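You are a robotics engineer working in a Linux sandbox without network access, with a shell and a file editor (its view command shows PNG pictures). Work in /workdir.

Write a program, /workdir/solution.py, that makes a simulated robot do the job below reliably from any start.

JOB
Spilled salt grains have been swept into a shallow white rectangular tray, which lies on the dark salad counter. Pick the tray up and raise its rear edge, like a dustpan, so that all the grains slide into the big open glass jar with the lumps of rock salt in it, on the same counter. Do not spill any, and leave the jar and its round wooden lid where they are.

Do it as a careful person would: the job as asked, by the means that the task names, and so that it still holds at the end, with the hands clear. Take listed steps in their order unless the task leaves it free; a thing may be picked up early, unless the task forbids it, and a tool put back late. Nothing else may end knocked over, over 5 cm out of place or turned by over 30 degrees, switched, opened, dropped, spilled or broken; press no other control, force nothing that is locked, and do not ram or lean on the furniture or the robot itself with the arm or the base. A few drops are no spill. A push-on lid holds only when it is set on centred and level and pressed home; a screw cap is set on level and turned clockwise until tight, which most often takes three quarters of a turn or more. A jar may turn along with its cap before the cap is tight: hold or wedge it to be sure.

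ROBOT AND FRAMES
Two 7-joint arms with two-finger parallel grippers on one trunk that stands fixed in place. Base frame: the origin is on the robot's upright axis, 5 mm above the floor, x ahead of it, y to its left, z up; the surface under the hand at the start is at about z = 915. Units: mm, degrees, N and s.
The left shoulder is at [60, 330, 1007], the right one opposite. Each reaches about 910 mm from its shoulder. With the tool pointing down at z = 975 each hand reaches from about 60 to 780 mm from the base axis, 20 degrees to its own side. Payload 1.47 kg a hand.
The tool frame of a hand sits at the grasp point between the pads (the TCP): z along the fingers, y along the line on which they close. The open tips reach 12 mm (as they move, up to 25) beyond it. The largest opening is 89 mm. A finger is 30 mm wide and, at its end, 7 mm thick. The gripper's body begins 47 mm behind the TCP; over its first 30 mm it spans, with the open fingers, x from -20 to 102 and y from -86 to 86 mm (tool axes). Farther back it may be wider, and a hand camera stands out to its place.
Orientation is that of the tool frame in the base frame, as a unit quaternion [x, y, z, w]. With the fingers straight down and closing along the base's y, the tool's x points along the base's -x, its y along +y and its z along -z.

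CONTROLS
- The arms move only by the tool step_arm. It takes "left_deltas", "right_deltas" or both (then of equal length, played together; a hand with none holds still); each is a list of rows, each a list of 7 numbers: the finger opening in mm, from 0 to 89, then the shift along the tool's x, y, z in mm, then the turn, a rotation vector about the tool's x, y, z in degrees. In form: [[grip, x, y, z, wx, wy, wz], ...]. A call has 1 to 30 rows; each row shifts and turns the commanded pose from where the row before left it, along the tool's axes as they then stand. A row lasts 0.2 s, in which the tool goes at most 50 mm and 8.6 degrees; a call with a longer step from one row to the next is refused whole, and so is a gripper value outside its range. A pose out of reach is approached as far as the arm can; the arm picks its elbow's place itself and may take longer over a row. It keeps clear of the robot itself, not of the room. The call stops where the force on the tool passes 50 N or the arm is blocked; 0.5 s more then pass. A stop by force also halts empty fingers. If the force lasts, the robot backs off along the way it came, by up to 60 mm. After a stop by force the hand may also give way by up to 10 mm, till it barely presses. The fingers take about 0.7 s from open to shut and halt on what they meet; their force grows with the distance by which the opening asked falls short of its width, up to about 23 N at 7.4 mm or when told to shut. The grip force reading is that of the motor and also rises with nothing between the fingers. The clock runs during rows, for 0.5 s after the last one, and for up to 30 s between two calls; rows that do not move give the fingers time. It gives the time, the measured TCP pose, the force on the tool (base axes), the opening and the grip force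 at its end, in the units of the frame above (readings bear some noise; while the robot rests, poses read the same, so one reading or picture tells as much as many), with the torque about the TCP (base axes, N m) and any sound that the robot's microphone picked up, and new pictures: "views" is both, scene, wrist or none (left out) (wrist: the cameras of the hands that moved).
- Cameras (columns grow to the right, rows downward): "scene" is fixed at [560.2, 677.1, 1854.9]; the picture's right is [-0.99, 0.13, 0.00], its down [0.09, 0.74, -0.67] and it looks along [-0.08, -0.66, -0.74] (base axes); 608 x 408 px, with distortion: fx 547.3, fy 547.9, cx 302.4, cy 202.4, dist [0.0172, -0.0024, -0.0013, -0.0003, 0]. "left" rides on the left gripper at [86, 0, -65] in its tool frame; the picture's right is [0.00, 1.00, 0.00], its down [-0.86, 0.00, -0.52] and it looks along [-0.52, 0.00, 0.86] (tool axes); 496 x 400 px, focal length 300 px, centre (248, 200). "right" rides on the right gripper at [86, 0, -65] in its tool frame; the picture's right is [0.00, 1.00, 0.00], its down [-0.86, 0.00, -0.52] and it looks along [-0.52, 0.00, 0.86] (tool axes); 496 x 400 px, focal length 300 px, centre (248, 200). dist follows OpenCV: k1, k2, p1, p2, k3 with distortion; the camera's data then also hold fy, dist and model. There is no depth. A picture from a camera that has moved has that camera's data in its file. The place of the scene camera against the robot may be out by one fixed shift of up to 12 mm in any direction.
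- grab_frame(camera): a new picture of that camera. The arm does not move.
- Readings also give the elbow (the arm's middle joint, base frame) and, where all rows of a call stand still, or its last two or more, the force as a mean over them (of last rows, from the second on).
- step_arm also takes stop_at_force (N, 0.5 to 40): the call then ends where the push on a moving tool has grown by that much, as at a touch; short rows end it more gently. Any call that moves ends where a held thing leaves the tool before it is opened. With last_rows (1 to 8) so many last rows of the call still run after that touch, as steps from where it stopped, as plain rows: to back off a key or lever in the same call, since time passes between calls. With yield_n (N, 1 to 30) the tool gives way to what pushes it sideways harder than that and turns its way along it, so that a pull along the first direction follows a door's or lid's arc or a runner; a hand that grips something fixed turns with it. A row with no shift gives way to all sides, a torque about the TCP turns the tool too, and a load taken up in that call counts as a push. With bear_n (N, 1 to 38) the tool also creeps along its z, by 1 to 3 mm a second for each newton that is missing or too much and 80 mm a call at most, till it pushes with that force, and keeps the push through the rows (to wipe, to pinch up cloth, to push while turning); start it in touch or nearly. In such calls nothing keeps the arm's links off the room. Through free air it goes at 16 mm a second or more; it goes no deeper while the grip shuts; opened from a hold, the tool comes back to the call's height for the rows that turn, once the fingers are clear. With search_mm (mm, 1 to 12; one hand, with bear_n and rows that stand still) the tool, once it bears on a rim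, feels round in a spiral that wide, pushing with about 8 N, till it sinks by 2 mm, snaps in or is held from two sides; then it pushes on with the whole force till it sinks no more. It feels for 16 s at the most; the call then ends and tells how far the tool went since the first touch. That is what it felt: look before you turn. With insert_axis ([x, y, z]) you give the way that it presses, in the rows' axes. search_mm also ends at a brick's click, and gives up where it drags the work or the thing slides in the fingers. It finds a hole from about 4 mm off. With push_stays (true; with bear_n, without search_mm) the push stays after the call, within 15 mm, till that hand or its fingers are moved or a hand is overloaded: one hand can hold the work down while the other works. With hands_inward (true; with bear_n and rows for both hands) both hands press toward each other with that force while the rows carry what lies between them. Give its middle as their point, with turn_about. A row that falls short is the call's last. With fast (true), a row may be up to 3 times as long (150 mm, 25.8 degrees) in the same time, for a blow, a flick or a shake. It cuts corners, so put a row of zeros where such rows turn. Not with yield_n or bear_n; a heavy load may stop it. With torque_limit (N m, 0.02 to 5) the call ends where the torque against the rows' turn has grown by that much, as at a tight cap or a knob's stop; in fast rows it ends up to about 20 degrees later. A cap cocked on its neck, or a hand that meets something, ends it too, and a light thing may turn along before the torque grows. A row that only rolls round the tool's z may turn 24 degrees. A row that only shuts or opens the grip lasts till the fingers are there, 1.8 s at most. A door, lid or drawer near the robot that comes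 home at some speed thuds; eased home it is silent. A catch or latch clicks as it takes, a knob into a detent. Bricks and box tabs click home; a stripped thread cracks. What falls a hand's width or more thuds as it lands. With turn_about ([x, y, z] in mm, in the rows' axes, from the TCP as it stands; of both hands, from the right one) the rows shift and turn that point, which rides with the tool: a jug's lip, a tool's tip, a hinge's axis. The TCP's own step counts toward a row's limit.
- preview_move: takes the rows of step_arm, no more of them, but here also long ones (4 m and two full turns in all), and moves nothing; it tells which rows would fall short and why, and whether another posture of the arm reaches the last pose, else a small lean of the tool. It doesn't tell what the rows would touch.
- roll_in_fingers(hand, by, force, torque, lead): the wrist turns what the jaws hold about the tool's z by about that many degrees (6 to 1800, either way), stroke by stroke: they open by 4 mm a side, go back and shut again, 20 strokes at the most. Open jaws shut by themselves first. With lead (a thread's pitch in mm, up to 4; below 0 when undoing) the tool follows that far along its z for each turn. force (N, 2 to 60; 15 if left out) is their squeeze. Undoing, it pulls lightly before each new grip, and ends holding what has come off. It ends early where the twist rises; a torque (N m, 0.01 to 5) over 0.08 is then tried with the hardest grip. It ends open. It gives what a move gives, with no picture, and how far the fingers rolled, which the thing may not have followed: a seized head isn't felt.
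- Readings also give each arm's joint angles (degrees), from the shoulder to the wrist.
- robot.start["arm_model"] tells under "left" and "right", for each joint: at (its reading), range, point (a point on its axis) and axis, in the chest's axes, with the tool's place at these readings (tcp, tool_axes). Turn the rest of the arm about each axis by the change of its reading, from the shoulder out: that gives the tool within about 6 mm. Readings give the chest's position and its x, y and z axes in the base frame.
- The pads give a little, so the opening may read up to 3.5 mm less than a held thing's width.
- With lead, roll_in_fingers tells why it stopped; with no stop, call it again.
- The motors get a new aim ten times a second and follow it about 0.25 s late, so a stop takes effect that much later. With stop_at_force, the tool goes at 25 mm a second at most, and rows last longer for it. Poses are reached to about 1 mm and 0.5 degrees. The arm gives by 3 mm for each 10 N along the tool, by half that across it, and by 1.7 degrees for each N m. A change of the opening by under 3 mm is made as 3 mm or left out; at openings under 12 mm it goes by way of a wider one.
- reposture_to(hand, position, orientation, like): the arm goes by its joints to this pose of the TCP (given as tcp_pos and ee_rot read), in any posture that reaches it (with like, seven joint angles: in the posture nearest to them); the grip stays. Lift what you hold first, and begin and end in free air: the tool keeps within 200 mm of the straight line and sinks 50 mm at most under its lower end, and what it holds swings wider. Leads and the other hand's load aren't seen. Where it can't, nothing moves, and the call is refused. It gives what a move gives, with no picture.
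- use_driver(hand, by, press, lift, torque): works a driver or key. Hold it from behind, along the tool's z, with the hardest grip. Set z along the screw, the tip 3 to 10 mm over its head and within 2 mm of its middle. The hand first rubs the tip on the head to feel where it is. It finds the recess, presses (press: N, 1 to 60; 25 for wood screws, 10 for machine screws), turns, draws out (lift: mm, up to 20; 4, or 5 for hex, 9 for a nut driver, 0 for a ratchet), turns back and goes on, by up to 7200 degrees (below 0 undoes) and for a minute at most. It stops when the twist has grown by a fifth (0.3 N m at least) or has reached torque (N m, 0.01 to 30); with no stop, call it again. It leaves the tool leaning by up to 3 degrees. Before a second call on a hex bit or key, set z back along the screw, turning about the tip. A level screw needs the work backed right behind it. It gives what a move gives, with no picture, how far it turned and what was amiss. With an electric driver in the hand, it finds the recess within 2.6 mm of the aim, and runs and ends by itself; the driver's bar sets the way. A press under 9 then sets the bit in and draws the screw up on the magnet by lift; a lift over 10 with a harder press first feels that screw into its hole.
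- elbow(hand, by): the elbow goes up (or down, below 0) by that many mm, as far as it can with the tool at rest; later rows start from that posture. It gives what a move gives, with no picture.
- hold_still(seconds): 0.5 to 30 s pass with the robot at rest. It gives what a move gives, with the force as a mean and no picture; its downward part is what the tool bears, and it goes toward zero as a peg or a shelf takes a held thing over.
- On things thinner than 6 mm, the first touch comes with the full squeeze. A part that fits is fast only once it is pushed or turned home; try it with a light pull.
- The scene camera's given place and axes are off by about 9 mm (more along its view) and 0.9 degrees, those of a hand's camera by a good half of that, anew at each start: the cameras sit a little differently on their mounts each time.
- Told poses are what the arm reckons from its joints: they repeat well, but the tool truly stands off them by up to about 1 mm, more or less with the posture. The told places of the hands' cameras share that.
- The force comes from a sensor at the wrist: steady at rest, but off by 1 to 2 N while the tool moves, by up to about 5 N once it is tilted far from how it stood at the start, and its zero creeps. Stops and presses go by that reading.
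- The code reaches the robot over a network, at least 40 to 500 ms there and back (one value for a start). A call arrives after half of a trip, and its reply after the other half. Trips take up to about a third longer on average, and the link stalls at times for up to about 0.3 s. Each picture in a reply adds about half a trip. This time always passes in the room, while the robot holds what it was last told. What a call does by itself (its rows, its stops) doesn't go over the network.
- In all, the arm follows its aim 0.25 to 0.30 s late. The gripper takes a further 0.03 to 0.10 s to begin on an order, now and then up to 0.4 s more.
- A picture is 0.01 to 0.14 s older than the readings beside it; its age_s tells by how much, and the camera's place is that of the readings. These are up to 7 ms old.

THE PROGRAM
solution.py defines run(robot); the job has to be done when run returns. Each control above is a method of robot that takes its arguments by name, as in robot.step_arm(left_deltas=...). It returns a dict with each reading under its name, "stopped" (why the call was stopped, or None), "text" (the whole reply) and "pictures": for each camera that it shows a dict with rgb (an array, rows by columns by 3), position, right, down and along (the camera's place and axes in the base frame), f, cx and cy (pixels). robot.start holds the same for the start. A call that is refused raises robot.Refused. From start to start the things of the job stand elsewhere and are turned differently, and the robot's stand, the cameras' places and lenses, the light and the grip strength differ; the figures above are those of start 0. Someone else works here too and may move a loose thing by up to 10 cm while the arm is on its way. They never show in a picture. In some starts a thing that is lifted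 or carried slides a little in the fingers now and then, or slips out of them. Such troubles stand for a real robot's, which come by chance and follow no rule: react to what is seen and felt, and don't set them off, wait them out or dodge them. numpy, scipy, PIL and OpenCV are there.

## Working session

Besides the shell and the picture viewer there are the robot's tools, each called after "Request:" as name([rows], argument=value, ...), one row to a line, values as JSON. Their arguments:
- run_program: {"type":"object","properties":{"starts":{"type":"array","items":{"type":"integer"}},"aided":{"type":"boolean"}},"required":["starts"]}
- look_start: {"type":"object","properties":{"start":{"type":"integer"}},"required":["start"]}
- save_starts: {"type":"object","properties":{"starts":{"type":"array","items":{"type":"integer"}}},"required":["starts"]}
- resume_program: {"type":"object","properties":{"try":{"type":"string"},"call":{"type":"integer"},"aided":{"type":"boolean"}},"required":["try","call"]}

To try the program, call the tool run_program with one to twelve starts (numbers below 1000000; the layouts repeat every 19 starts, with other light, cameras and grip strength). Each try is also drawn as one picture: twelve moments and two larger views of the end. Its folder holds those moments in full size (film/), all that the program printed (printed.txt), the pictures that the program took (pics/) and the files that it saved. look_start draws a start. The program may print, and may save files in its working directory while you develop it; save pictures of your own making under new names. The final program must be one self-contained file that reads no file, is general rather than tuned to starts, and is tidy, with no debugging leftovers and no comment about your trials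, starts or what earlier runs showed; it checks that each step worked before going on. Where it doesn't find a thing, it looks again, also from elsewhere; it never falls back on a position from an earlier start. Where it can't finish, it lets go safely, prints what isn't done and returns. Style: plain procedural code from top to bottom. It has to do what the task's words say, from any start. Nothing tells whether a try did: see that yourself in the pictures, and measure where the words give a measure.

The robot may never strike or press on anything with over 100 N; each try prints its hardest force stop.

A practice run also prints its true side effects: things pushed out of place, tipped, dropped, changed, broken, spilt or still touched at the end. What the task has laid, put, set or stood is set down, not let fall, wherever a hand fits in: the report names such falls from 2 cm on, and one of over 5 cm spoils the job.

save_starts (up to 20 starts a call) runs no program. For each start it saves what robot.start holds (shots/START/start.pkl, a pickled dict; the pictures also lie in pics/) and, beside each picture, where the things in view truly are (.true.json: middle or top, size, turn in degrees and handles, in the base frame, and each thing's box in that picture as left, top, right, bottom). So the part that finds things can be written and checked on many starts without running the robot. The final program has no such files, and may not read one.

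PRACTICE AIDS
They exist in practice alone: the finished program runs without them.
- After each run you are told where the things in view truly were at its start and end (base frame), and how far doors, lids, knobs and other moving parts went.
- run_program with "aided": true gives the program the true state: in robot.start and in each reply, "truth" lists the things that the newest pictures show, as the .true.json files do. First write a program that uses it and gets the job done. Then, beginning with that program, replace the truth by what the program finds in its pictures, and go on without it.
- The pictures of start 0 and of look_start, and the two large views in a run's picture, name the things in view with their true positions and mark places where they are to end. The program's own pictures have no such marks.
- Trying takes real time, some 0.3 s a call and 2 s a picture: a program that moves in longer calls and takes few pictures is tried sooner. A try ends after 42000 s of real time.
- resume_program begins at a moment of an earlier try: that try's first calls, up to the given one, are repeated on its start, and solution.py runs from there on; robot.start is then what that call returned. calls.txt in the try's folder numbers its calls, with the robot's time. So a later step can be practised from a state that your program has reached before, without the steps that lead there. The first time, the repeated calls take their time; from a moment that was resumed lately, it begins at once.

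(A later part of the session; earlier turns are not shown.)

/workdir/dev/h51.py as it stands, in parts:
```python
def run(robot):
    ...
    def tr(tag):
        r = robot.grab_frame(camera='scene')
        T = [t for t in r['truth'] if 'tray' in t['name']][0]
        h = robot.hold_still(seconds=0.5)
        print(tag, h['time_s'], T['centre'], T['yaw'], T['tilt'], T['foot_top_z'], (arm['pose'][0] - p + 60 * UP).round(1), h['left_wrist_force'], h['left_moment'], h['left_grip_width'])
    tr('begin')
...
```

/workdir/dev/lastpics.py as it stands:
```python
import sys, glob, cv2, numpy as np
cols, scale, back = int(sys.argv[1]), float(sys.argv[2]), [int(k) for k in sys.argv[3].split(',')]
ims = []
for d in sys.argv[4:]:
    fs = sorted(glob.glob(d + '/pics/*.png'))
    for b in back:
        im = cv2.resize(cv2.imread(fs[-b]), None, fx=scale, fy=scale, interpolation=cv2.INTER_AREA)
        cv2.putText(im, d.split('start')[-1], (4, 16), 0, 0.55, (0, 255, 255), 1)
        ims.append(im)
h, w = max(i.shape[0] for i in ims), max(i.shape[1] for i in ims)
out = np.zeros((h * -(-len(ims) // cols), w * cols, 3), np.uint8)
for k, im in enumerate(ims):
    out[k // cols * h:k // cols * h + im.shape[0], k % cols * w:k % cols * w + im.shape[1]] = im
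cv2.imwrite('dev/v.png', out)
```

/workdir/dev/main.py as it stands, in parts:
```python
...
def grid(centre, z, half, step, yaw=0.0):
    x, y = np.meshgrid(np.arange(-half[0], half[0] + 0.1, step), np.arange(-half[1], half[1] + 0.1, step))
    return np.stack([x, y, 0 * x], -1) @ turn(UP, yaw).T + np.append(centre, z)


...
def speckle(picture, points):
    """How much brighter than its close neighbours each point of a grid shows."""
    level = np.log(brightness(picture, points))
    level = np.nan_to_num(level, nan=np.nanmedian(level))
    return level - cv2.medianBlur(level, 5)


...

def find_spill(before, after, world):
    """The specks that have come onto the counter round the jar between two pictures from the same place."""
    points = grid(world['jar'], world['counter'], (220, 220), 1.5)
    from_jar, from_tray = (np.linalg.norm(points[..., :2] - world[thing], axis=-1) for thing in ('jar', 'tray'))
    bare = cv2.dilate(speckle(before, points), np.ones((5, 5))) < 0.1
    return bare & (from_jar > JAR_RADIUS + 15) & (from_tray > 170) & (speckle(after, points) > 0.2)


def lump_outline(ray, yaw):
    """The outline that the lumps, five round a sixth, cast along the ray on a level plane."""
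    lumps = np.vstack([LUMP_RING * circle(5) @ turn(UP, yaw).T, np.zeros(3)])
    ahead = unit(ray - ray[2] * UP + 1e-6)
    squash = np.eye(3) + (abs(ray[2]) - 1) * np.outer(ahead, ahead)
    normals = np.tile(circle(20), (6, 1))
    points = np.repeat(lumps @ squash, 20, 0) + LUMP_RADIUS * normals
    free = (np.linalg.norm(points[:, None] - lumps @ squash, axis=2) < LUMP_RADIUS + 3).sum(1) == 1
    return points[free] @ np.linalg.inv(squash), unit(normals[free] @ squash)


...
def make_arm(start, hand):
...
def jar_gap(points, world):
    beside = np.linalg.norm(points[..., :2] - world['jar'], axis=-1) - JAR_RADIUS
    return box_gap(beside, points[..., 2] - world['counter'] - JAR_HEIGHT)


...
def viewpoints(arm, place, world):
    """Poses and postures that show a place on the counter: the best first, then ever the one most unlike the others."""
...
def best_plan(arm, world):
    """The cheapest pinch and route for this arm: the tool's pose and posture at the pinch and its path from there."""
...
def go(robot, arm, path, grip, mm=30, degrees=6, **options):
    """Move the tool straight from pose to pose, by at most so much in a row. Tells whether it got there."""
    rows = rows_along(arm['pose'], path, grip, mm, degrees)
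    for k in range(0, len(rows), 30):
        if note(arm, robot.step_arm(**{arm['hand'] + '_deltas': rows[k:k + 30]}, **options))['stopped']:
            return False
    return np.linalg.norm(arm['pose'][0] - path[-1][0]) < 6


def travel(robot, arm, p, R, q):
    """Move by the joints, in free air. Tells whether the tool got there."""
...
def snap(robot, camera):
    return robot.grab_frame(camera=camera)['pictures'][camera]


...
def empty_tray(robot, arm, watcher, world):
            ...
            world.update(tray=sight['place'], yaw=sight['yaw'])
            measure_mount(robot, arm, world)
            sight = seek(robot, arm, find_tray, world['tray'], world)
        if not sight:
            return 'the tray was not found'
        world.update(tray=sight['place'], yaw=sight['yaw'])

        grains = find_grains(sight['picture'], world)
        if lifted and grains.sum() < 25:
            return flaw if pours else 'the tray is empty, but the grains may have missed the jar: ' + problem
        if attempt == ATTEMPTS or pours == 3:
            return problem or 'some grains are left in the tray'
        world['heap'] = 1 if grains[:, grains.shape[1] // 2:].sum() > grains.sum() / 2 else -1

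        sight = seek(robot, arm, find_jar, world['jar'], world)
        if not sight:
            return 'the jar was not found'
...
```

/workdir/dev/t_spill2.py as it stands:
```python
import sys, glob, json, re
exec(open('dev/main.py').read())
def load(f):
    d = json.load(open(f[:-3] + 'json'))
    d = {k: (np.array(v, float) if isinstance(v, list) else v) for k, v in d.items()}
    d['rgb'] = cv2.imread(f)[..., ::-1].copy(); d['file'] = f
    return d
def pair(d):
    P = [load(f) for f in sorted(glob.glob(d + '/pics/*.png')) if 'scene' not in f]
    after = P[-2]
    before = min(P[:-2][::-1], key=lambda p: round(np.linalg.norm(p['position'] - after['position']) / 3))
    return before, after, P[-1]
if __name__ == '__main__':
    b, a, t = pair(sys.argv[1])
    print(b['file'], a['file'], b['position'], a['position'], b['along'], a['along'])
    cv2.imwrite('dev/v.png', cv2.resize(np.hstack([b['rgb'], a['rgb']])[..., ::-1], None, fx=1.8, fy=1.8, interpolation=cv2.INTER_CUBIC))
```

View /workdir/dev/v.png

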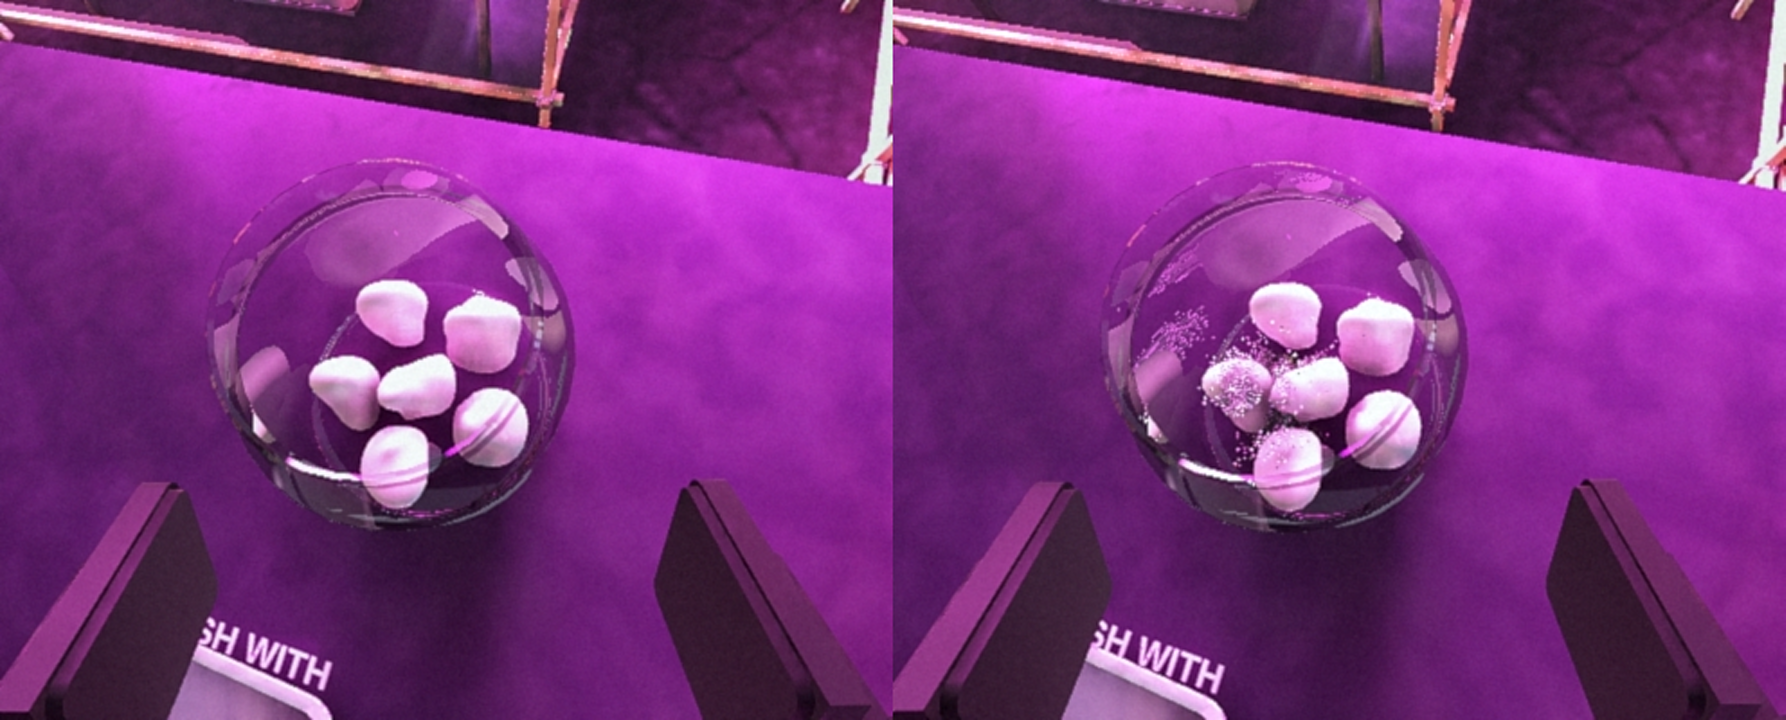

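```bash
cd /workdir && tail -4 runs/015_start129/calls.txt && cat > dev/h129.py <<'EOF'


def run(robot):
    world = dict(counter=925.0, jar=np.array([877.0, -41.0]))
    arm = make_arm(robot.start, 'right')
    for view in viewpoints(arm, world['jar'], world)[1:]:
        travel(robot, arm, *view) and snap(robot, 'right')
EOF
cat dev/main.py dev/h129.py > solution.py
```

```text
56 119.2 s grab_frame
57 120.2 s reposture_to
58 122.8 s reposture_to
59 122.9 s grab_frame
```

Request:
resume_program(try="015_start129", call=59)

```text
start 129: the program ran to its end; ended at 135 s after 8 calls; force stops 0; side effects: none; picture: runs/016_start129/film.png
truly, at the start (base frame, mm): shallow salad tray middle [562.0, 12.0, 939.0], turned 3.0 degrees; big salt jar middle [877.0, -41.0, 1012.0], turned 115.0 degrees
truly, at the end (base frame, mm): shallow salad tray middle [564.0, 11.0, 939.0], turned 3.0 degrees; big salt jar middle [877.0, -41.0, 1012.0], turned 115.0 degrees; rock salt lump middle [824.0, -47.0, 958.0], turned 165.0 degrees; rock salt lump middle [866.0, -93.0, 958.0], turned -145.0 degrees; rock salt lump middle [878.0, -41.0, 958.0], turned 5.0 degrees; rock salt lump middle [854.0, 7.0, 958.0], turned 115.0 degrees; rock salt lump middle [922.0, -67.0, 958.0], turned -95.0 degrees; rock salt lump middle [915.0, -6.0, 958.0], turned -45.0 degrees
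```

```bash
cd /workdir && cp dev/main.py solution.py && python3 dev/lastpics.py 2 1.5 1,2,3,4 runs/016_start129
```

```text
(no output)
```

View /workdir/dev/v.png

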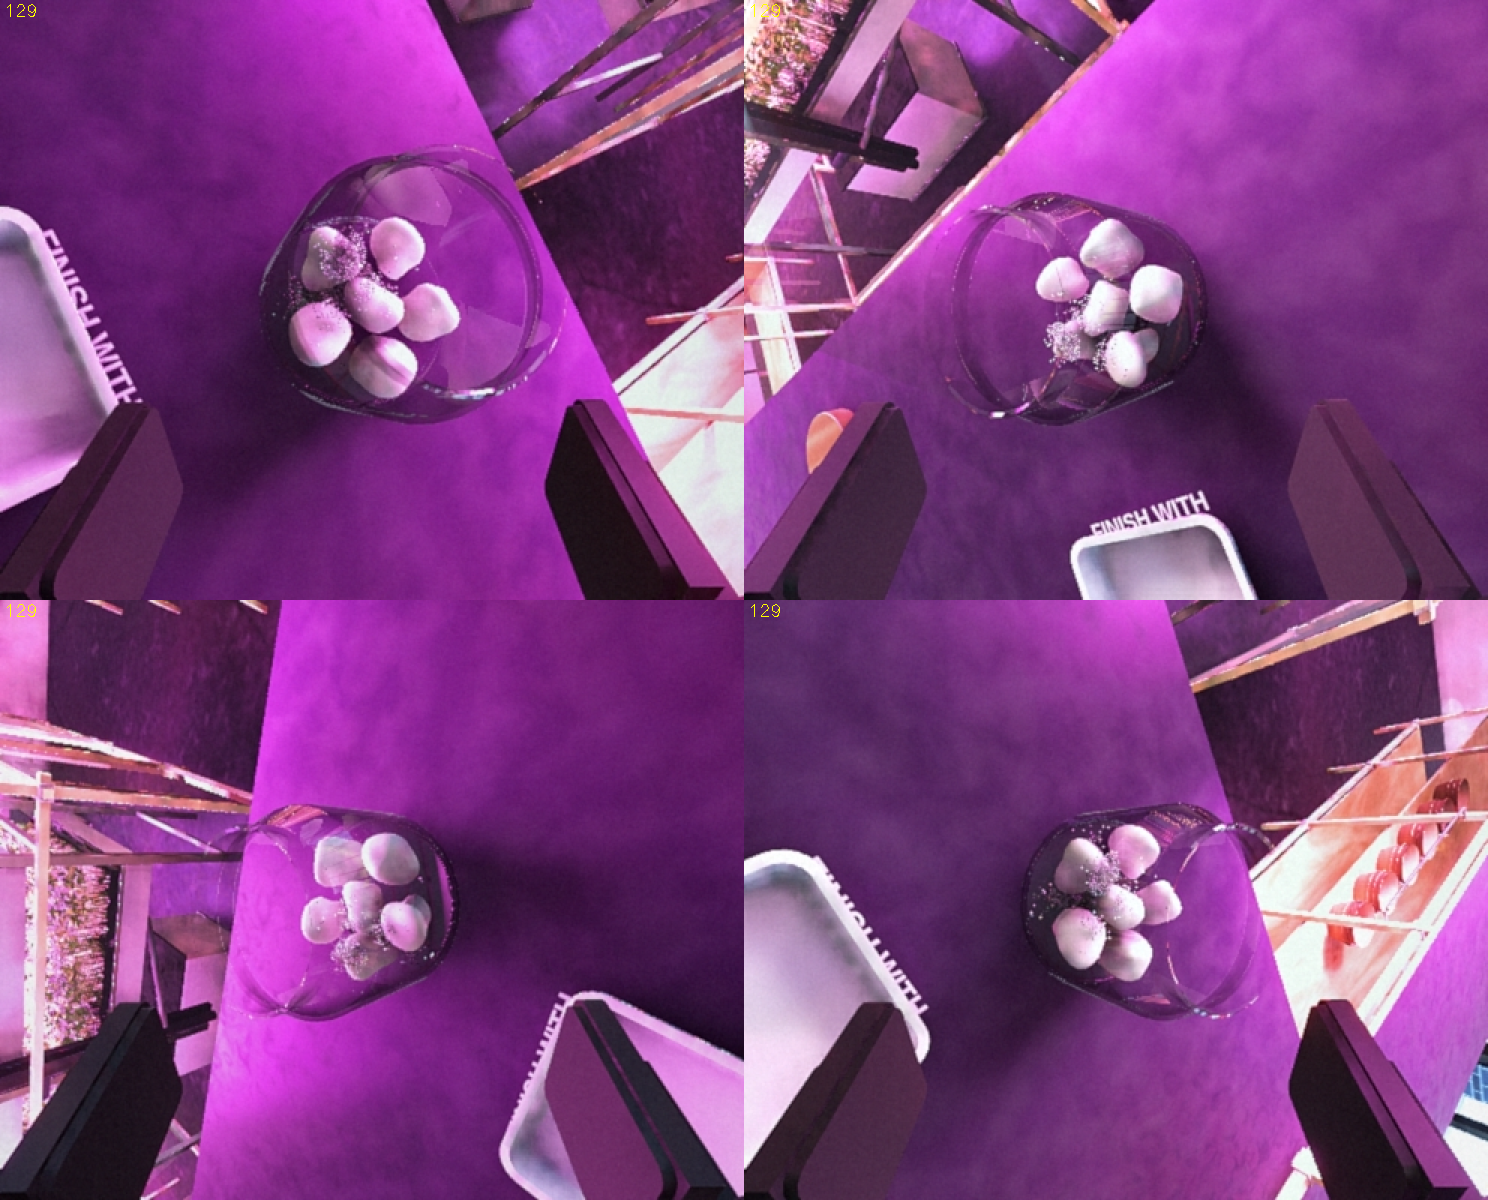

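```bash
cd /workdir && python3 - <<'EOF'
s = open('dev/main.py').read()
def rep(a, b):
    global s
    assert s.count(a) == 1, (s.count(a), a)
    s = s.replace(a, b)
i, j = s.index('def find_spill'), s.index('def lump_outline')
s = s[:i] + '''def find_spill(before, after, world):
    """The specks that have come onto the counter round the jar between two pictures from the same place.
    What shows through the jar is left out, since its glass mirrors the grains inside."""
    points = grid(world['jar'], world['counter'], (220, 220), 1.5)
    in_the_open = jar_gap(np.linspace(points, after['position'], 25), world).min(0) > 8
    off_the_tray = np.linalg.norm(points[..., :2] - world['tray'], axis=-1) > 170
    bare = cv2.dilate(speckle(before, points), np.ones((5, 5))) < 0.1
    return in_the_open & off_the_tray & bare & (speckle(after, points) > 0.2)


''' + s[j:]
open('dev/main.py', 'w').write(s)
EOF
cat > dev/t_spill3.py <<'EOF'
import sys
__name__ = 'x'
exec(open('dev/t_spill2.py').read())
ims = []
for d in sys.argv[2:]:
    n = int(d.split('start')[-1])
    tr = json.load(open(f'shots/{n % 19}/pics/000_scene.true.json')); tr = tr if isinstance(tr, list) else tr['things']
    T, J = [[t for t in tr if k in t['name']][0] for k in ('tray', 'big salt')]
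    world = dict(counter=T['foot_top_z'][0], tray=np.array(T['centre'][:2]), jar=np.array(J['centre'][:2]))
    b, a, t = pair(d)
    print(n, find_spill(b, a, world).sum(), end='; ')
    im = a['rgb'][20:370, 63:433, ::-1].copy()
    im[-96:, -120:] = cv2.resize(t['rgb'][80:320, 98:398, ::-1], (120, 96), interpolation=cv2.INTER_AREA)
    cv2.putText(im, str(n), (4, 16), 0, 0.55, (0, 255, 255), 1)
    ims.append(im)
cols = int(sys.argv[1])
ims += [0 * ims[0]] * (-len(ims) % cols)
cv2.imwrite('dev/v.png', np.vstack([np.hstack(ims[k:k + cols]) for k in range(0, len(ims), cols)]))
EOF
python3 dev/t_spill3.py 5 runs/015_*; cp dev/main.py solution.py; echo; cat runs/015_start131/calls.txt | sed 's/ s / /; s/grab_frame/g/; s/reposture_to/R/; s/step_arm/S/' | tr '\n' ';'; echo;  cat runs/015_start130/calls.txt | sed 's/ s / /; s/grab_frame/g/; s/reposture_to/R/; s/step_arm/S/' | tail -16 | tr '\n' ';'
```

```text
124 1; 125 1; 126 3; 127 3; 128 0; 129 0; 130 0; 131 0; 132 1; 
1 7.5 R;2 11.7 R;3 11.8 g;4 14.0 R;5 14.0 g;6 16.9 R;7 17.0 g;8 21.3 R;9 21.4 g;10 27.7 R;11 27.8 g;12 31.9 R;13 31.9 g;14 33.6 R;15 33.7 g;16 37.5 R;17 37.6 g;18 37.7 g;19 37.8 g;20 41.4 R;21 44.8 R;22 44.9 g;23 49.7 R;24 49.8 g;25 52.8 R;26 52.9 g;27 57.4 R;28 57.5 g;29 63.5 R;30 63.6 g;31 68.4 R;32 68.5 g;33 70.2 R;34 70.3 g;35 74.0 R;36 74.1 g;37 74.2 g;38 74.4 g;39 79.4 R;40 81.6 S;41 81.8 preview_move;42 81.8 g;43 82.0 g;44 82.1 g;45 84.1 S;46 84.2 g;47 86.8 S;48 88.0 S;49 90.2 S;50 91.0 S;51 92.2 S;52 94.1 S;53 94.2 g;54 94.3 g;55 95.5 S;56 97.1 S;57 98.5 S;58 99.4 R;59 103.2 R;60 103.2 g;61 106.2 R;62 106.3 g;63 106.5 g;64 106.6 g;65 111.0 R;66 112.4 S;67 112.5 preview_move;68 112.6 g;69 112.7 g;70 112.9 g;71 114.9 S;72 115.0 g;73 117.6 S;74 119.0 S;75 121.2 S;76 122.0 S;77 123.2 S;78 125.2 S;79 125.3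 g;80 125.5 g;81 129.8 S;82 129.8 g;83 130.0 g;84 134.8 S;85 134.9 g;86 135.1 g;87 139.3 S;88 146.0 S;89 152.6 S;90 156.6 S;91 158.7 hold_still;92 166.1 S;93 170.3 S;94 175.4 S;95 176.6 S;96 177.7 S;97 179.1 S;98 181.7 S;99 183.1 S;100 187.5 R;101 187.6 g;102 188.5 R;103 191.8 R;104 191.8 g;
40 70.9 g;41 71.3 g;42 75.8 S;43 82.6 S;44 89.5 S;45 93.7 S;46 95.9 hold_still;47 102.7 S;48 106.5 S;49 108.9 S;50 110.5 S;51 113.7 R;52 114.0 g;53 115.3 R;54 117.2 R;55 117.4 g;
```

View /workdir/dev/v.png

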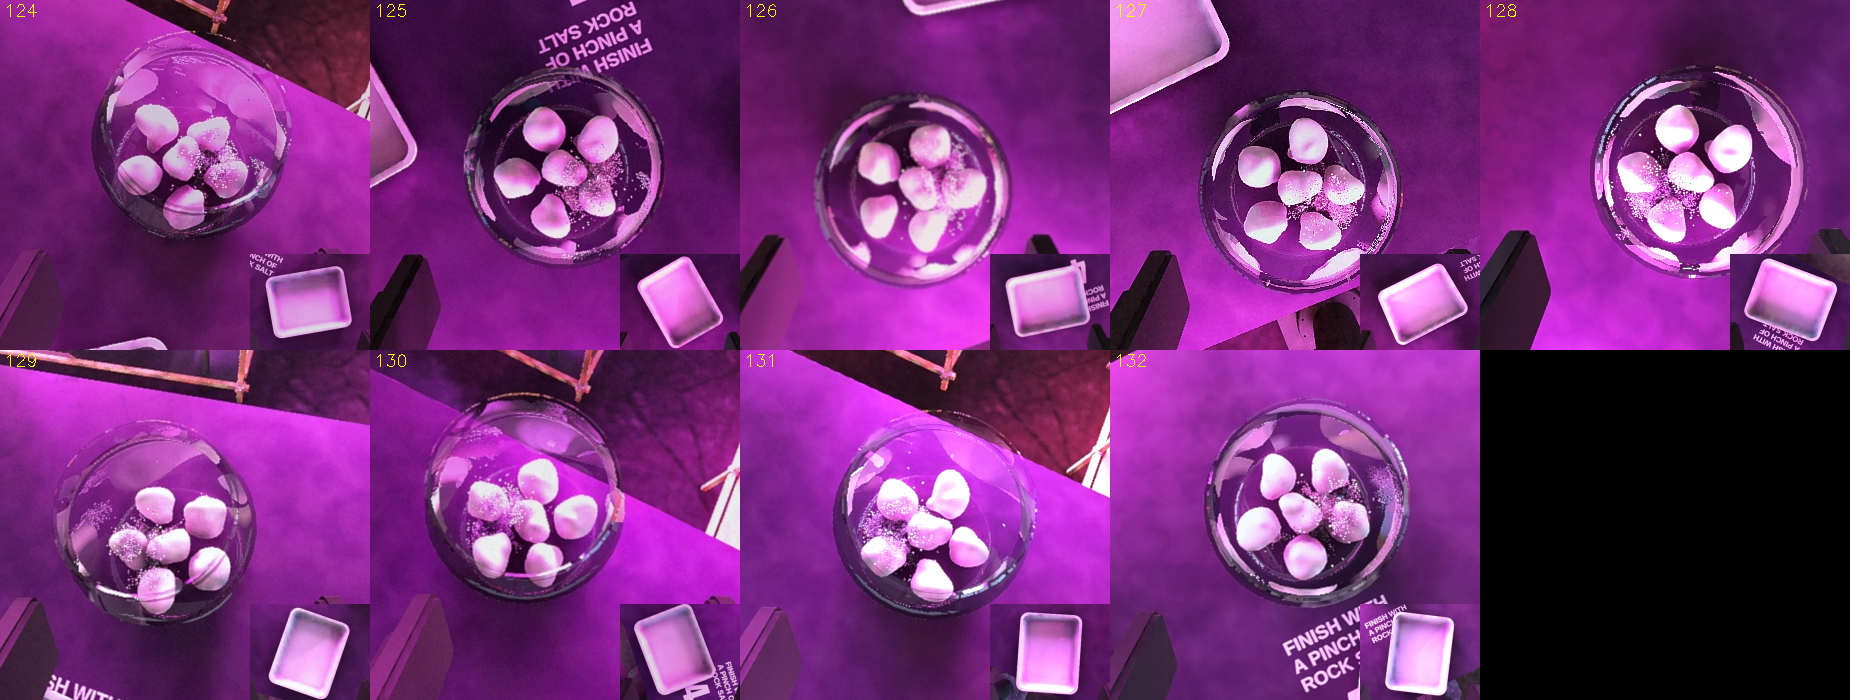

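```bash
cd /workdir && cat > dev/hmove.py <<'EOF'


# harness: make the program believe in wrong places, as if things had been moved after it looked
_N = dict(n=0, calls=0)
_approach, _jar_in_place = approach, jar_in_place
def approach(robot, arm, watcher, plan, world):
    _N['n'] += 1; _N['calls'] = 0
    rng = np.random.default_rng(int(abs(world['tray'][0]) * 100) + _N['n'])
    if _N['n'] <= 2:
        a = rng.uniform(0, 6.28); d = (80, 18)[_N['n'] - 1] * np.array([np.cos(a), np.sin(a)])
        world['tray'] = world['tray'] + d
        new = best_plan(arm, world)
        print('FAKE tray shift', d.round(), new['cost'])
        if new['cost'] < 15: plan.update(new)
    return _approach(robot, arm, watcher, plan, world)
def jar_in_place(robot, watcher, world):
    _N['calls'] += 1
    if _N['n'] == 3 and _N['calls'] == 3:
        d = np.array([30.0, 30.0]); print('FAKE jar shift')
        world['jar'] = world['jar'] + d
        world['jar_seen'] = {k: v + d for k, v in world['jar_seen'].items()}
    return _jar_in_place(robot, watcher, world)
EOF
cat dev/main.py dev/wrap.py dev/hmove.py > solution.py
```

```text
(no output)
```

Request:
run_program(starts=[60,65,71,72], aided=true)

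```text
start 60: the program ran to its end; ended at 213 s after 119 calls; force stops 0; side effects: none; picture: runs/017_start60/film.png
truly, at the start (base frame, mm): shallow salad tray middle [781.0, 37.0, 933.0], turned -172.0 degrees; big salt jar middle [524.0, 82.0, 1006.0], turned 101.0 degrees; rock salt lump middle [472.0, 89.0, 952.0], turned 151.0 degrees
truly, at the end (base frame, mm): shallow salad tray middle [778.0, 41.0, 933.0], turned -173.0 degrees; big salt jar middle [524.0, 82.0, 1006.0], turned 101.0 degrees; rock salt lump middle [562.0, 46.0, 952.0], turned -109.0 degrees; rock salt lump middle [570.0, 106.0, 952.0], turned -59.0 degrees; rock salt lump middle [525.0, 82.0, 952.0], turned -9.0 degrees; rock salt lump middle [501.0, 35.0, 952.0], turned -159.0 degrees; rock salt lump middle [515.0, 134.0, 952.0], turned 101.0 degrees; rock salt lump middle [472.0, 89.0, 952.0], turned 151.0 degrees; wooden jar lid middle [509.0, -248.0, 940.0], turned 86.0 degrees
plan left 3.3 ('+y', 0.5, 15, -1)
plan right 2.1 ('-y', -0.5, -28, 1)
seek find_tray right [-5.1 -3.4] yaw -0.2 scale 1.037 t 11.5
mount [-0.3 -3.4  8.2  0.1  0.   0.1] n 5 miss 0.7 z err 0.3
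seek find_tray right [-1.4 -1.6] yaw -0.2 scale 1.004 t 38.7
grains 622
seek find_jar right [-1.5 -2. ]  t 41.5
plan right 2.1 ('-y', -0.5, -28, 1)
plan right inf 
FAKE tray shift [-80.   4.] inf
Starting over: the tray is not seen in its place
seek find_tray right [-1.5 -1.4] yaw -0.2 scale 1.003 t 60.1
grains 577
seek find_jar right [-1.5 -2. ]  t 63.1
plan right 2.1 ('-y', -0.5, -28, 1)
plan right 2.4 ('-y', -0.5, -28, 1)
FAKE tray shift [-9. 16.] 2.425948696532698
Starting over: the tray is not seen in its place
seek find_tray right [-1.8 -1.1] yaw -0.3 scale 1.004 t 78.8
grains 641
seek find_jar right [-1.5 -2. ]  t 81.8
plan right 2.1 ('-y', -0.5, -28, 1)
  shut w 2.7 25.6
pinch [-0.   0.2  0.2] [-1.3, 0.8, -0.4] t 103.3
  STOP 106.0 stopped in row 6 (right hand): the held thing left the tool; the commanded pose is now the
  slide t 106.0 [-21.   9.  40.] tilt 0 0 h 79 w 0.0
Starting over: the tray was not carried to the jar
seek find_tray right [-1.5 -1.2] yaw 0.6 scale 1.003 t 113.4
grains 722
seek find_jar right [-1.5 -2. ]  t 116.3
plan right 2.1 ('-y', -0.5, -28, 1)
  shut w 2.7 25.4
pinch [0.2 0.3 0.4] [-1.4, 0.5, -0.2] t 138.3
  slide t 147.5 [-4.  1.  2.] tilt 2 3 h 309 w 2.7
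  slide t 165.8 [-7. -0.  4.] tilt 70 76 h 339 w 2.7
  slide t 195.6 [-3. -0.  1.] tilt 1 1 h 34 w 2.7
down [0.5 1.4 1.4] t 195.6
seek find_tray right [-0.8 -1.3] yaw 0.1 scale 1.004 t 212.5
grains 0
The grains are in the jar, and the empty tray lies on the counter.

start 65: the program ran to its end; ended at 199 s after 128 calls; force stops 0; side effects: none; picture: runs/017_start65/film.png
truly, at the start (base frame, mm): shallow salad tray middle [433.0, -122.0, 925.0], turned 11.0 degrees; big salt jar middle [820.0, 100.0, 999.0], turned -129.0 degrees
truly, at the end (base frame, mm): shallow salad tray middle [433.0, -123.0, 925.0], turned 12.0 degrees; big salt jar middle [820.0, 100.0, 999.0], turned -129.0 degrees; menu stand middle [412.0, -801.0, 1187.0], turned -89.0 degrees
plan left 3.0 ('+x', 0.5, 28, -1)
plan right 4.2 ('+x', -0.5, -40, 1)
seek find_tray left [-2.5  4.4] yaw -0.1 scale 0.985 t 11.2
mount [-0.7 -3.5 -0.7  0.2 -0.1  0. ] n 5 miss 0.7 z err 0.4
seek find_tray left [0.4 0.4] yaw -0.1 scale 0.997 t 32.4
grains 2896
seek find_jar left [2.5 0. ]  t 34.6
plan left 2.5 ('+x', 0.5, 28, -1)
plan left 2.4 ('+x', 0.5, 28, -1)
FAKE tray shift [-5. 80.] 2.3769544814461687
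Starting over: the tray is not seen in its place
seek find_tray left [ 0.6 -0.1] yaw -0.1 scale 0.997 t 48.1
grains 2916
seek find_jar left [2.5 2.5]  t 51.3
plan left 2.5 ('+x', 0.5, 28, -1)
plan left 2.4 ('+x', 0.5, 28, -1)
FAKE tray shift [-3. 18.] 2.447140987994587
Starting over: the tray is not seen in its place
seek find_tray left [0.3 0.7] yaw -0.1 scale 0.997 t 63.8
grains 2989
seek find_jar left [2.5 2.5]  t 66.8
plan left 2.5 ('+x', 0.5, 28, -1)
  shut w 3.2 25.2
pinch [ 0.3 -0.3  0.5] [0.0, 0.7, -0.3] t 83.6
FAKE jar shift
jar_in_place False ['scene', 'right']
down [-0.7 -0.2 -0.5] t 99.8
Starting over: the jar is not seen in its place
seek find_tray left [0.2 0.3] yaw 0.2 scale 0.996 t 111.3
grains 2937
seek find_jar left [2.5 2.5]  t 114.4
plan left 2.5 ('+x', 0.5, 28, -1)
  shut w 2.8 25.5
pinch [-0.4 -0.2  0.2] [0.1, 0.1, 0.1] t 131.5
  slide t 155.0 [-0.  2. -3.] tilt 75 75 h 365 w 2.8
  slide t 174.7 [ 1.  1. -0.] tilt 6 6 h 312 w 2.8
down [-0.3 -0.9 -0.3] t 184.4
seek find_tray left [-0.2  0.1] yaw -0.8 scale 0.997 t 198.5
grains 0
The grains are in the jar, and the empty tray lies on the counter.

start 71: the program ran to its end; ended at 246 s after 145 calls; force stops 0; side effects: none; picture: runs/017_start71/film.png
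truly, at the start (base frame, mm): shallow salad tray middle [770.0, -209.0, 930.0], turned -89.0 degrees; big salt jar middle [550.0, 122.0, 1004.0], turned -109.0 degrees; rock salt lump middle [498.0, 124.0, 949.0], turned 91.0 degrees
truly, at the end (base frame, mm): shallow salad tray middle [775.0, -205.0, 930.0], turned -92.0 degrees; big salt jar middle [550.0, 122.0, 1004.0], turned -109.0 degrees; rock salt lump middle [592.0, 90.0, 949.0], turned -59.0 degrees; rock salt lump middle [533.0, 72.0, 949.0], turned -109.0 degrees
plan left 12.5 ('-x', 0.5, 15, 1)
plan right 1.9 ('-y', 0, 15, -1)
seek find_tray right [3.3 1.4] yaw -0.3 scale 1.055 t 11.1
mount [ 0.5  3.5 14.1  0.   0.1 -0.1] n 5 miss 0.9 z err 0.5
seek find_tray right [-0.5 -1.6] yaw -0.2 scale 1.008 t 37.1
grains 3198
seek find_jar right [0.  0.5]  t 40.4
plan right 1.6 ('-y', -0.5, -15, -1)
plan right 1.5 ('+x', 0, -28, 1)
FAKE tray shift [-11.  79.] 1.452130711581939
Starting over: the tray is not seen in its place
seek find_tray right [-0.4 -1.7] yaw -0.2 scale 1.007 t 56.5
grains 3306
seek find_jar right [0.  0.5]  t 59.7
plan right 1.6 ('-y', -0.5, -15, -1)
plan right 1.6 ('-y', -0.5, -15, -1)
FAKE tray shift [ 14. -11.] 1.6346897084819705
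Starting over: the tray is not seen in its place
seek find_tray right [-0.3 -1.6] yaw -0.2 scale 1.008 t 75.3
grains 3199
seek find_jar right [0.  0.5]  t 78.6
plan right 1.6 ('-y', -0.5, -15, -1)
  shut w 2.8 19.6
pinch [0.1 0.1 0.6] [0.2, 0.1, 0.5] t 98.7
  STOP 100.9 stopped in row 6 (right hand): the held thing left the tool; the commanded pose is now the
  slide t 100.9 [10. -7. 44.] tilt 0 0 h 76 w 0.0
Starting over: the tray was not carried to the jar
seek find_tray right [-0.4 -1.1] yaw -0.8 scale 1.008 t 109.4
grains 3332
seek find_jar right [0.  0.5]  t 113.3
plan right 1.7 ('-y', -0.5, -15, -1)
  shut w 2.8 19.4
pinch [-0.1 -0.7  0.1] [-0.3, -0.3, 0.6] t 134.3
  STOP 137.4 stopped in row 7 (right hand): the held thing left the tool; the commanded pose is now the
  slide t 137.4 [ 15. -14.  59.] tilt 0 0 h 93 w 0.0
Starting over: the tray was not carried to the jar
seek find_tray right [-0.1 -0.9] yaw -0.2 scale 1.008 t 144.8
grains 3184
seek find_jar right [0.  0.5]  t 148.8
plan right 1.7 ('-y', -0.5, -15, -1)
  shut w 2.8 19.1
pinch [-0.5  0.4  0.5] [-0.1, -0.2, 0.5] t 170.2
  slide t 183.7 [3. 1. 5.] tilt 13 15 h 312 w 2.8
  slide t 189.9 [7. 0. 9.] tilt 41 46 h 339 w 2.8
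  slide t 197.4 [10.  0. 11.] tilt 67 75 h 343 w 2.8
  slide t 218.2 [17.  1. 12.] tilt 11 6 h 306 w 2.8
  slide t 227.6 [ 8. -0.  2.] tilt 0 1 h 36 w 2.8
down [-0.8  0.6  4. ] t 227.6
seek find_tray right [-0.3 -1.1] yaw -0.9 scale 1.008 t 245.7
grains 0
The grains are in the jar, and the empty tray lies on the counter.

start 72: the program ran to its end; ended at 207 s after 128 calls; force stops 0; side effects: none; picture: runs/017_start72/film.png
truly, at the start (base frame, mm): shallow salad tray middle [562.0, 12.0, 939.0], turned 3.0 degrees; big salt jar middle [877.0, -41.0, 1012.0], turned 115.0 degrees
truly, at the end (base frame, mm): shallow salad tray middle [562.0, 11.0, 939.0], turned 2.0 degrees; big salt jar middle [877.0, -41.0, 1012.0], turned 115.0 degrees; rock salt lump middle [824.0, -48.0, 958.0], turned 165.0 degrees; rock salt lump middle [854.0, 7.0, 958.0], turned 115.0 degrees; rock salt lump middle [866.0, -93.0, 958.0], turned -145.0 degrees; rock salt lump middle [878.0, -41.0, 958.0], turned 5.0 degrees
plan left inf 
plan right 5.1 ('+x', -0.5, -40, 1)
seek find_tray right [-1.6  0.3] yaw 0.1 scale 1.034 t 11.8
mount [-0.1 -0.5  3.3  0.1  0.1  0. ] n 5 miss 0.6 z err -1.3
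seek find_tray right [ 0.2 -0.1] yaw 0.1 scale 1.002 t 35.6
grains 2042
seek find_jar right [0.5 1. ]  t 38.8
plan right 3.7 ('-x', -0.5, -40, 1)
plan left 71.0 ('+x', 0.5, 40, -1)
plan right 3.5 ('+x', -0.5, -40, 1)
FAKE tray shift [-34.  72.] 3.5114762416152807
Starting over: the tray is not seen in its place
seek find_tray right [0. 0.] yaw 0.1 scale 1.002 t 55.5
grains 2101
seek find_jar right [3. 1.]  t 57.7
plan right 3.8 ('-x', -0.5, -40, 1)
plan left 79.6 ('-x', -0.5, -40, 1)
plan right 3.7 ('+x', -0.5, -40, 1)
FAKE tray shift [ -9. -16.] 3.699366068687178
Starting over: the tray is not seen in its place
seek find_tray right [ 0.2 -0.4] yaw 0.1 scale 1.003 t 71.2
grains 2118
seek find_jar right [ 3.  -1.5]  t 73.5
plan right 3.8 ('-x', -0.5, -40, 1)
plan left 78.6 ('-x', -0.5, -40, 1)
  shut w 2.7 25.2
pinch [-0.3  1.  -1.5] [0.8, 0.0, 0.3] t 91.1
FAKE jar shift
jar_in_place False ['scene', 'left']
down [0.3 1.1 0.9] t 106.5
Starting over: the jar is not seen in its place
seek find_tray right [-0.4 -0.2] yaw -0.5 scale 1.002 t 119.2
grains 2024
seek find_jar right [5.5 1. ]  t 121.4
plan right 3.9 ('-x', -0.5, -40, 1)
plan left 90.6 ('+x', 0.5, 40, -1)
  shut w 2.7 26.0
pinch [0.2 0.6 0.1] [0.6, -0.2, 1.2] t 138.4
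  slide t 173.8 [ 1. -1. -3.] tilt 119 120 h 331 w 2.7
  slide t 186.9 [0. 0. 0.] tilt 0 0 h 92 w 2.7
down [-0.1  1.4  0. ] t 192.1
seek find_tray right [0.5 0.2] yaw 0.1 scale 1.001 t 207.2
grains 0
The grains are in the jar, and the empty tray lies on the counter.
```

```bash
cd /workdir && cp dev/main.py solution.py
```

```text
(no output)
```

```bash
cd /workdir && sed -i 's/if lifted and grains.sum() < 25:/if lifted and grains.sum() < 15:/' dev/main.py && cat > dev/quiet.py <<'EOF'
import builtins
def print(*a):
    with open('log.txt', 'a') as f: builtins.print(*a, file=f)
    if str(a[0]).startswith(('Not done', 'Starting', 'The tray')): builtins.print(*a)
EOF
cat dev/main.py dev/wrap.py dev/quiet.py > solution.py
```

```text
(no output)
```

Request:
run_program(starts=[76,77,78,79,80,81,82,83,84,85,86,87], aided=true)

```text
start 76: the program ran to its end; ended at 119 s after 60 calls; force stops 0; side effects: none; picture: runs/018_start76/film.png
truly, at the start (base frame, mm): shallow salad tray middle [765.0, 84.0, 929.0], turned -127.0 degrees; big salt jar middle [428.0, 95.0, 1002.0], turned 174.0 degrees; wooden jar lid middle [467.0, -233.0, 936.0], turned 94.0 degrees; rock salt lump middle [375.0, 100.0, 948.0], turned 174.0 degrees; rock salt lump middle [418.0, 146.0, 948.0], turned 14.0 degrees; rock salt lump middle [428.0, 95.0, 948.0], turned 64.0 degrees; rock salt lump middle [406.0, 46.0, 948.0], turned -136.0 degrees; rock salt lump middle [474.0, 120.0, 948.0], turned -36.0 degrees
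truly, at the end (base frame, mm): shallow salad tray middle [766.0, 82.0, 929.0], turned -128.0 degrees; big salt jar middle [428.0, 95.0, 1002.0], turned 174.0 degrees; rock salt lump middle [474.0, 120.0, 948.0], turned -36.0 degrees; rock salt lump middle [467.0, 59.0, 948.0], turned -86.0 degrees; rock salt lump middle [428.0, 95.0, 948.0], turned 64.0 degrees; rock salt lump middle [418.0, 146.0, 948.0], turned 14.0 degrees; rock salt lump middle [406.0, 46.0, 948.0], turned -136.0 degrees; rock salt lump middle [375.0, 100.0, 948.0], turned 174.0 degrees

start 77: the program ran to its end; ended at 116 s after 62 calls; force stops 0; side effects: none; picture: runs/018_start77/film.png
truly, at the start (base frame, mm): shallow salad tray middle [874.0, -22.0, 937.0], turned 98.0 degrees; big salt jar middle [431.0, 110.0, 1010.0], turned 156.0 degrees; rock salt lump middle [382.0, 132.0, 956.0], turned 156.0 degrees; rock salt lump middle [395.0, 71.0, 956.0], turned -154.0 degrees; rock salt lump middle [431.0, 111.0, 956.0], turned 46.0 degrees; rock salt lump middle [437.0, 162.0, 956.0], turned -4.0 degrees; rock salt lump middle [457.0, 64.0, 956.0], turned -104.0 degrees; rock salt lump middle [482.0, 121.0, 956.0], turned -54.0 degrees
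truly, at the end (base frame, mm): shallow salad tray middle [874.0, -20.0, 937.0], turned 98.0 degrees; big salt jar middle [431.0, 110.0, 1010.0], turned 156.0 degrees; rock salt lump middle [457.0, 64.0, 956.0], turned -104.0 degrees; rock salt lump middle [482.0, 121.0, 956.0], turned -54.0 degrees

start 78: the program ran to its end; ended at 134 s after 60 calls; force stops 0; side effects: none; picture: runs/018_start78/film.png
truly, at the start (base frame, mm): shallow salad tray middle [777.0, 149.0, 932.0], turned -56.0 degrees; big salt jar middle [393.0, -132.0, 1006.0], turned 41.0 degrees; rock salt lump middle [340.0, -136.0, 951.0], turned 141.0 degrees; rock salt lump middle [372.0, -83.0, 951.0], turned 91.0 degrees; rock salt lump middle [393.0, -133.0, 951.0], turned -69.0 degrees; rock salt lump middle [380.0, -183.0, 951.0], turned -169.0 degrees; rock salt lump middle [433.0, -97.0, 951.0], turned 41.0 degrees; rock salt lump middle [437.0, -159.0, 951.0], turned -119.0 degrees
truly, at the end (base frame, mm): shallow salad tray middle [777.0, 148.0, 932.0], turned -56.0 degrees; big salt jar middle [393.0, -132.0, 1006.0], turned 41.0 degrees; wooden jar lid middle [446.0, -399.0, 939.0], turned 86.0 degrees

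start 79: the program ran to its end; ended at 105 s after 60 calls; force stops 0; side effects: none; picture: runs/018_start79/film.png
truly, at the start (base frame, mm): shallow salad tray middle [781.0, 37.0, 933.0], turned -172.0 degrees; big salt jar middle [524.0, 82.0, 1006.0], turned 101.0 degrees; rock salt lump middle [472.0, 89.0, 952.0], turned 151.0 degrees
truly, at the end (base frame, mm): shallow salad tray middle [780.0, 37.0, 933.0], turned -173.0 degrees; big salt jar middle [524.0, 82.0, 1006.0], turned 101.0 degrees; rock salt lump middle [562.0, 46.0, 952.0], turned -109.0 degrees; rock salt lump middle [570.0, 106.0, 952.0], turned -59.0 degrees; rock salt lump middle [525.0, 82.0, 952.0], turned -9.0 degrees; rock salt lump middle [501.0, 35.0, 952.0], turned -159.0 degrees; rock salt lump middle [515.0, 134.0, 952.0], turned 101.0 degrees; rock salt lump middle [472.0, 89.0, 952.0], turned 151.0 degrees; wooden jar lid middle [509.0, -248.0, 940.0], turned 86.0 degrees

start 80: the program ran to its end; ended at 113 s after 65 calls; force stops 0; side effects: none; picture: runs/018_start80/film.png
truly, at the start (base frame, mm): shallow salad tray middle [694.0, 247.0, 936.0], turned 137.0 degrees; big salt jar middle [540.0, -8.0, 1009.0], turned 6.0 degrees; wooden jar lid middle [359.0, -432.0, 943.0], turned 92.0 degrees; rock salt lump middle [501.0, -42.0, 955.0], turned 156.0 degrees
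truly, at the end (base frame, mm): shallow salad tray middle [694.0, 240.0, 936.0], turned 136.0 degrees; big salt jar middle [540.0, -8.0, 1009.0], turned 6.0 degrees; rock salt lump middle [551.0, 44.0, 955.0], turned 56.0 degrees; rock salt lump middle [593.0, -2.0, 955.0], turned 6.0 degrees; rock salt lump middle [494.0, 19.0, 955.0], turned 106.0 degrees; rock salt lump middle [540.0, -9.0, 955.0], turned -104.0 degrees; rock salt lump middle [560.0, -55.0, 955.0], turned -154.0 degrees; wooden jar lid middle [359.0, -432.0, 943.0], turned 92.0 degrees; rock salt lump middle [501.0, -42.0, 955.0], turned 156.0 degrees

start 81: the program ran to its end; ended at 151 s after 61 calls; force stops 0; side effects: none; picture: runs/018_start81/film.png
truly, at the start (base frame, mm): shallow salad tray middle [761.0, 356.0, 934.0], turned 174.0 degrees; big salt jar middle [413.0, 114.0, 1008.0], turned -18.0 degrees; wooden jar lid middle [546.0, -333.0, 941.0], turned 96.0 degrees; rock salt lump middle [383.0, 157.0, 953.0], turned 82.0 degrees; rock salt lump middle [363.0, 98.0, 953.0], turned 132.0 degrees
truly, at the end (base frame, mm): shallow salad tray middle [762.0, 357.0, 934.0], turned 175.0 degrees; big salt jar middle [413.0, 114.0, 1008.0], turned -18.0 degrees; rock salt lump middle [445.0, 156.0, 953.0], turned 32.0 degrees; rock salt lump middle [464.0, 97.0, 953.0], turned -18.0 degrees

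start 82: the program ran to its end; ended at 112 s after 60 calls; force stops 0; side effects: none; picture: runs/018_start82/film.png
truly, at the start (base frame, mm): shallow salad tray middle [670.0, 228.0, 927.0], turned 46.0 degrees; big salt jar middle [389.0, 159.0, 1001.0], turned 0.0 degrees; wooden jar lid middle [330.0, -426.0, 934.0], turned 91.0 degrees; rock salt lump middle [346.0, 187.0, 946.0], turned 99.0 degrees; rock salt lump middle [350.0, 125.0, 946.0], turned 150.0 degrees; rock salt lump middle [389.0, 160.0, 946.0], turned -111.0 degrees; rock salt lump middle [404.0, 211.0, 946.0], turned 50.0 degrees; rock salt lump middle [403.0, 111.0, 946.0], turned -160.0 degrees; rock salt lump middle [441.0, 161.0, 946.0], turned 0.0 degrees
truly, at the end (base frame, mm): shallow salad tray middle [670.0, 228.0, 927.0], turned 46.0 degrees; big salt jar middle [389.0, 159.0, 1001.0], turned 0.0 degrees; rock salt lump middle [441.0, 161.0, 946.0], turned 0.0 degrees; rock salt lump middle [404.0, 211.0, 946.0], turned 50.0 degrees; rock salt lump middle [389.0, 160.0, 946.0], turned -111.0 degrees; rock salt lump middle [403.0, 111.0, 946.0], turned -160.0 degrees; rock salt lump middle [346.0, 187.0, 946.0], turned 99.0 degrees; rock salt lump middle [350.0, 125.0, 946.0], turned 150.0 degrees; wooden jar lid middle [330.0, -426.0, 934.0], turned 91.0 degrees

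start 83: the program ran to its end; ended at 112 s after 60 calls; force stops 0; side effects: none; picture: runs/018_start83/film.png
truly, at the start (base frame, mm): shallow salad tray middle [736.0, 161.0, 925.0], turned 43.0 degrees; big salt jar middle [439.0, -124.0, 999.0], turned -63.0 degrees; rock salt lump middle [393.0, -100.0, 944.0], turned 87.0 degrees; rock salt lump middle [402.0, -161.0, 944.0], turned 137.0 degrees; rock salt lump middle [438.0, -125.0, 944.0], turned -173.0 degrees; rock salt lump middle [448.0, -72.0, 944.0], turned 37.0 degrees; rock salt lump middle [463.0, -172.0, 944.0], turned -63.0 degrees; rock salt lump middle [492.0, -116.0, 944.0], turned -13.0 degrees
truly, at the end (base frame, mm): shallow salad tray middle [737.0, 160.0, 925.0], turned 43.0 degrees; big salt jar middle [439.0, -124.0, 999.0], turned -63.0 degrees; wooden jar lid middle [364.0, -422.0, 932.0], turned 87.0 degrees; rock salt lump middle [448.0, -72.0, 944.0], turned 37.0 degrees; rock salt lump middle [492.0, -116.0, 944.0], turned -13.0 degrees

start 84: the program ran to its end; ended at 125 s after 61 calls; force stops 0; side effects: none; picture: runs/018_start84/film.png
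truly, at the start (base frame, mm): shallow salad tray middle [433.0, -122.0, 925.0], turned 11.0 degrees; big salt jar middle [820.0, 100.0, 999.0], turned -129.0 degrees
truly, at the end (base frame, mm): shallow salad tray middle [431.0, -123.0, 925.0], turned 11.0 degrees; big salt jar middle [820.0, 100.0, 999.0], turned -129.0 degrees; menu stand middle [412.0, -801.0, 1187.0], turned -89.0 degrees

start 85: the program ran to its end; ended at 135 s after 60 calls; force stops 0; side effects: none; picture: runs/018_start85/film.png
truly, at the start (base frame, mm): shallow salad tray middle [508.0, -219.0, 940.0], turned 103.0 degrees; big salt jar middle [876.0, -233.0, 1013.0], turned 59.0 degrees; iced tea dispenser clasp middle [552.0, 655.0, 1261.0], turned to 0.0 degrees (shut 0.0, open 100.0); iced tea dispenser tap middle [481.0, 647.0, 1041.0], turned to 0.0 degrees (shut 0.0, open 90.0)
truly, at the end (base frame, mm): shallow salad tray middle [508.0, -219.0, 940.0], turned 103.0 degrees; big salt jar middle [876.0, -233.0, 1013.0], turned 59.0 degrees; iced tea dispenser clasp middle [552.0, 655.0, 1261.0], turned to 0.0 degrees (shut 0.0, open 100.0); iced tea dispenser lid middle [628.0, 664.0, 1273.0], turned to -0.0 degrees (shut 0.0, open 125.0); iced tea dispenser tap middle [481.0, 647.0, 1041.0], turned to 0.0 degrees (shut 0.0, open 90.0); rock salt lump middle [827.0, -253.0, 959.0], turned 159.0 degrees; rock salt lump middle [842.0, -193.0, 959.0], turned 109.0 degrees
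truly, parts that move: iced tea dispenser clasp turns from 0 (shut) to 100 (open) degrees: 0 at the start, 0 to 0 on the way, 0 at the end; iced tea dispenser tap turns from 0 (shut) to 90 (open) degrees: 0 at the start, 0 to 0 on the way, 0 at the end; iced tea dispenser lid turns from 0 (shut) to 125 (open) degrees: -0 at the start, -0 to -0 on the way, -0 at the end

start 86: the program ran to its end; ended at 127 s after 63 calls; force stops 0; side effects: none; picture: runs/018_start86/film.png
truly, at the start (base frame, mm): shallow salad tray middle [549.0, -32.0, 939.0], turned 122.0 degrees; big salt jar middle [869.0, -26.0, 1013.0], turned -14.0 degrees
truly, at the end (base frame, mm): shallow salad tray middle [543.0, -37.0, 939.0], turned 123.0 degrees; big salt jar middle [869.0, -26.0, 1013.0], turned -14.0 degrees; rock salt lump middle [820.0, -44.0, 958.0], turned 136.0 degrees; rock salt lump middle [835.0, 15.0, 958.0], turned 86.0 degrees; rock salt lump middle [868.0, -27.0, 958.0], turned -124.0 degrees; rock salt lump middle [871.0, -78.0, 958.0], turned -174.0 degrees

start 87: the program ran to its end; ended at 117 s after 62 calls; force stops 0; side effects: none; picture: runs/018_start87/film.png
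truly, at the start (base frame, mm): shallow salad tray middle [781.0, 185.0, 938.0], turned 7.0 degrees; big salt jar middle [601.0, -69.0, 1012.0], turned -143.0 degrees
truly, at the end (base frame, mm): shallow salad tray middle [782.0, 187.0, 938.0], turned 8.0 degrees; big salt jar middle [601.0, -69.0, 1012.0], turned -143.0 degrees; rock salt lump middle [617.0, -20.0, 957.0], turned 7.0 degrees; rock salt lump middle [653.0, -69.0, 957.0], turned -43.0 degrees; rock salt lump middle [559.0, -38.0, 957.0], turned 57.0 degrees; rock salt lump middle [600.0, -68.0, 957.0], turned 107.0 degrees; rock salt lump middle [617.0, -120.0, 957.0], turned -93.0 degrees; rock salt lump middle [558.0, -101.0, 957.0], turned -143.0 degrees
```

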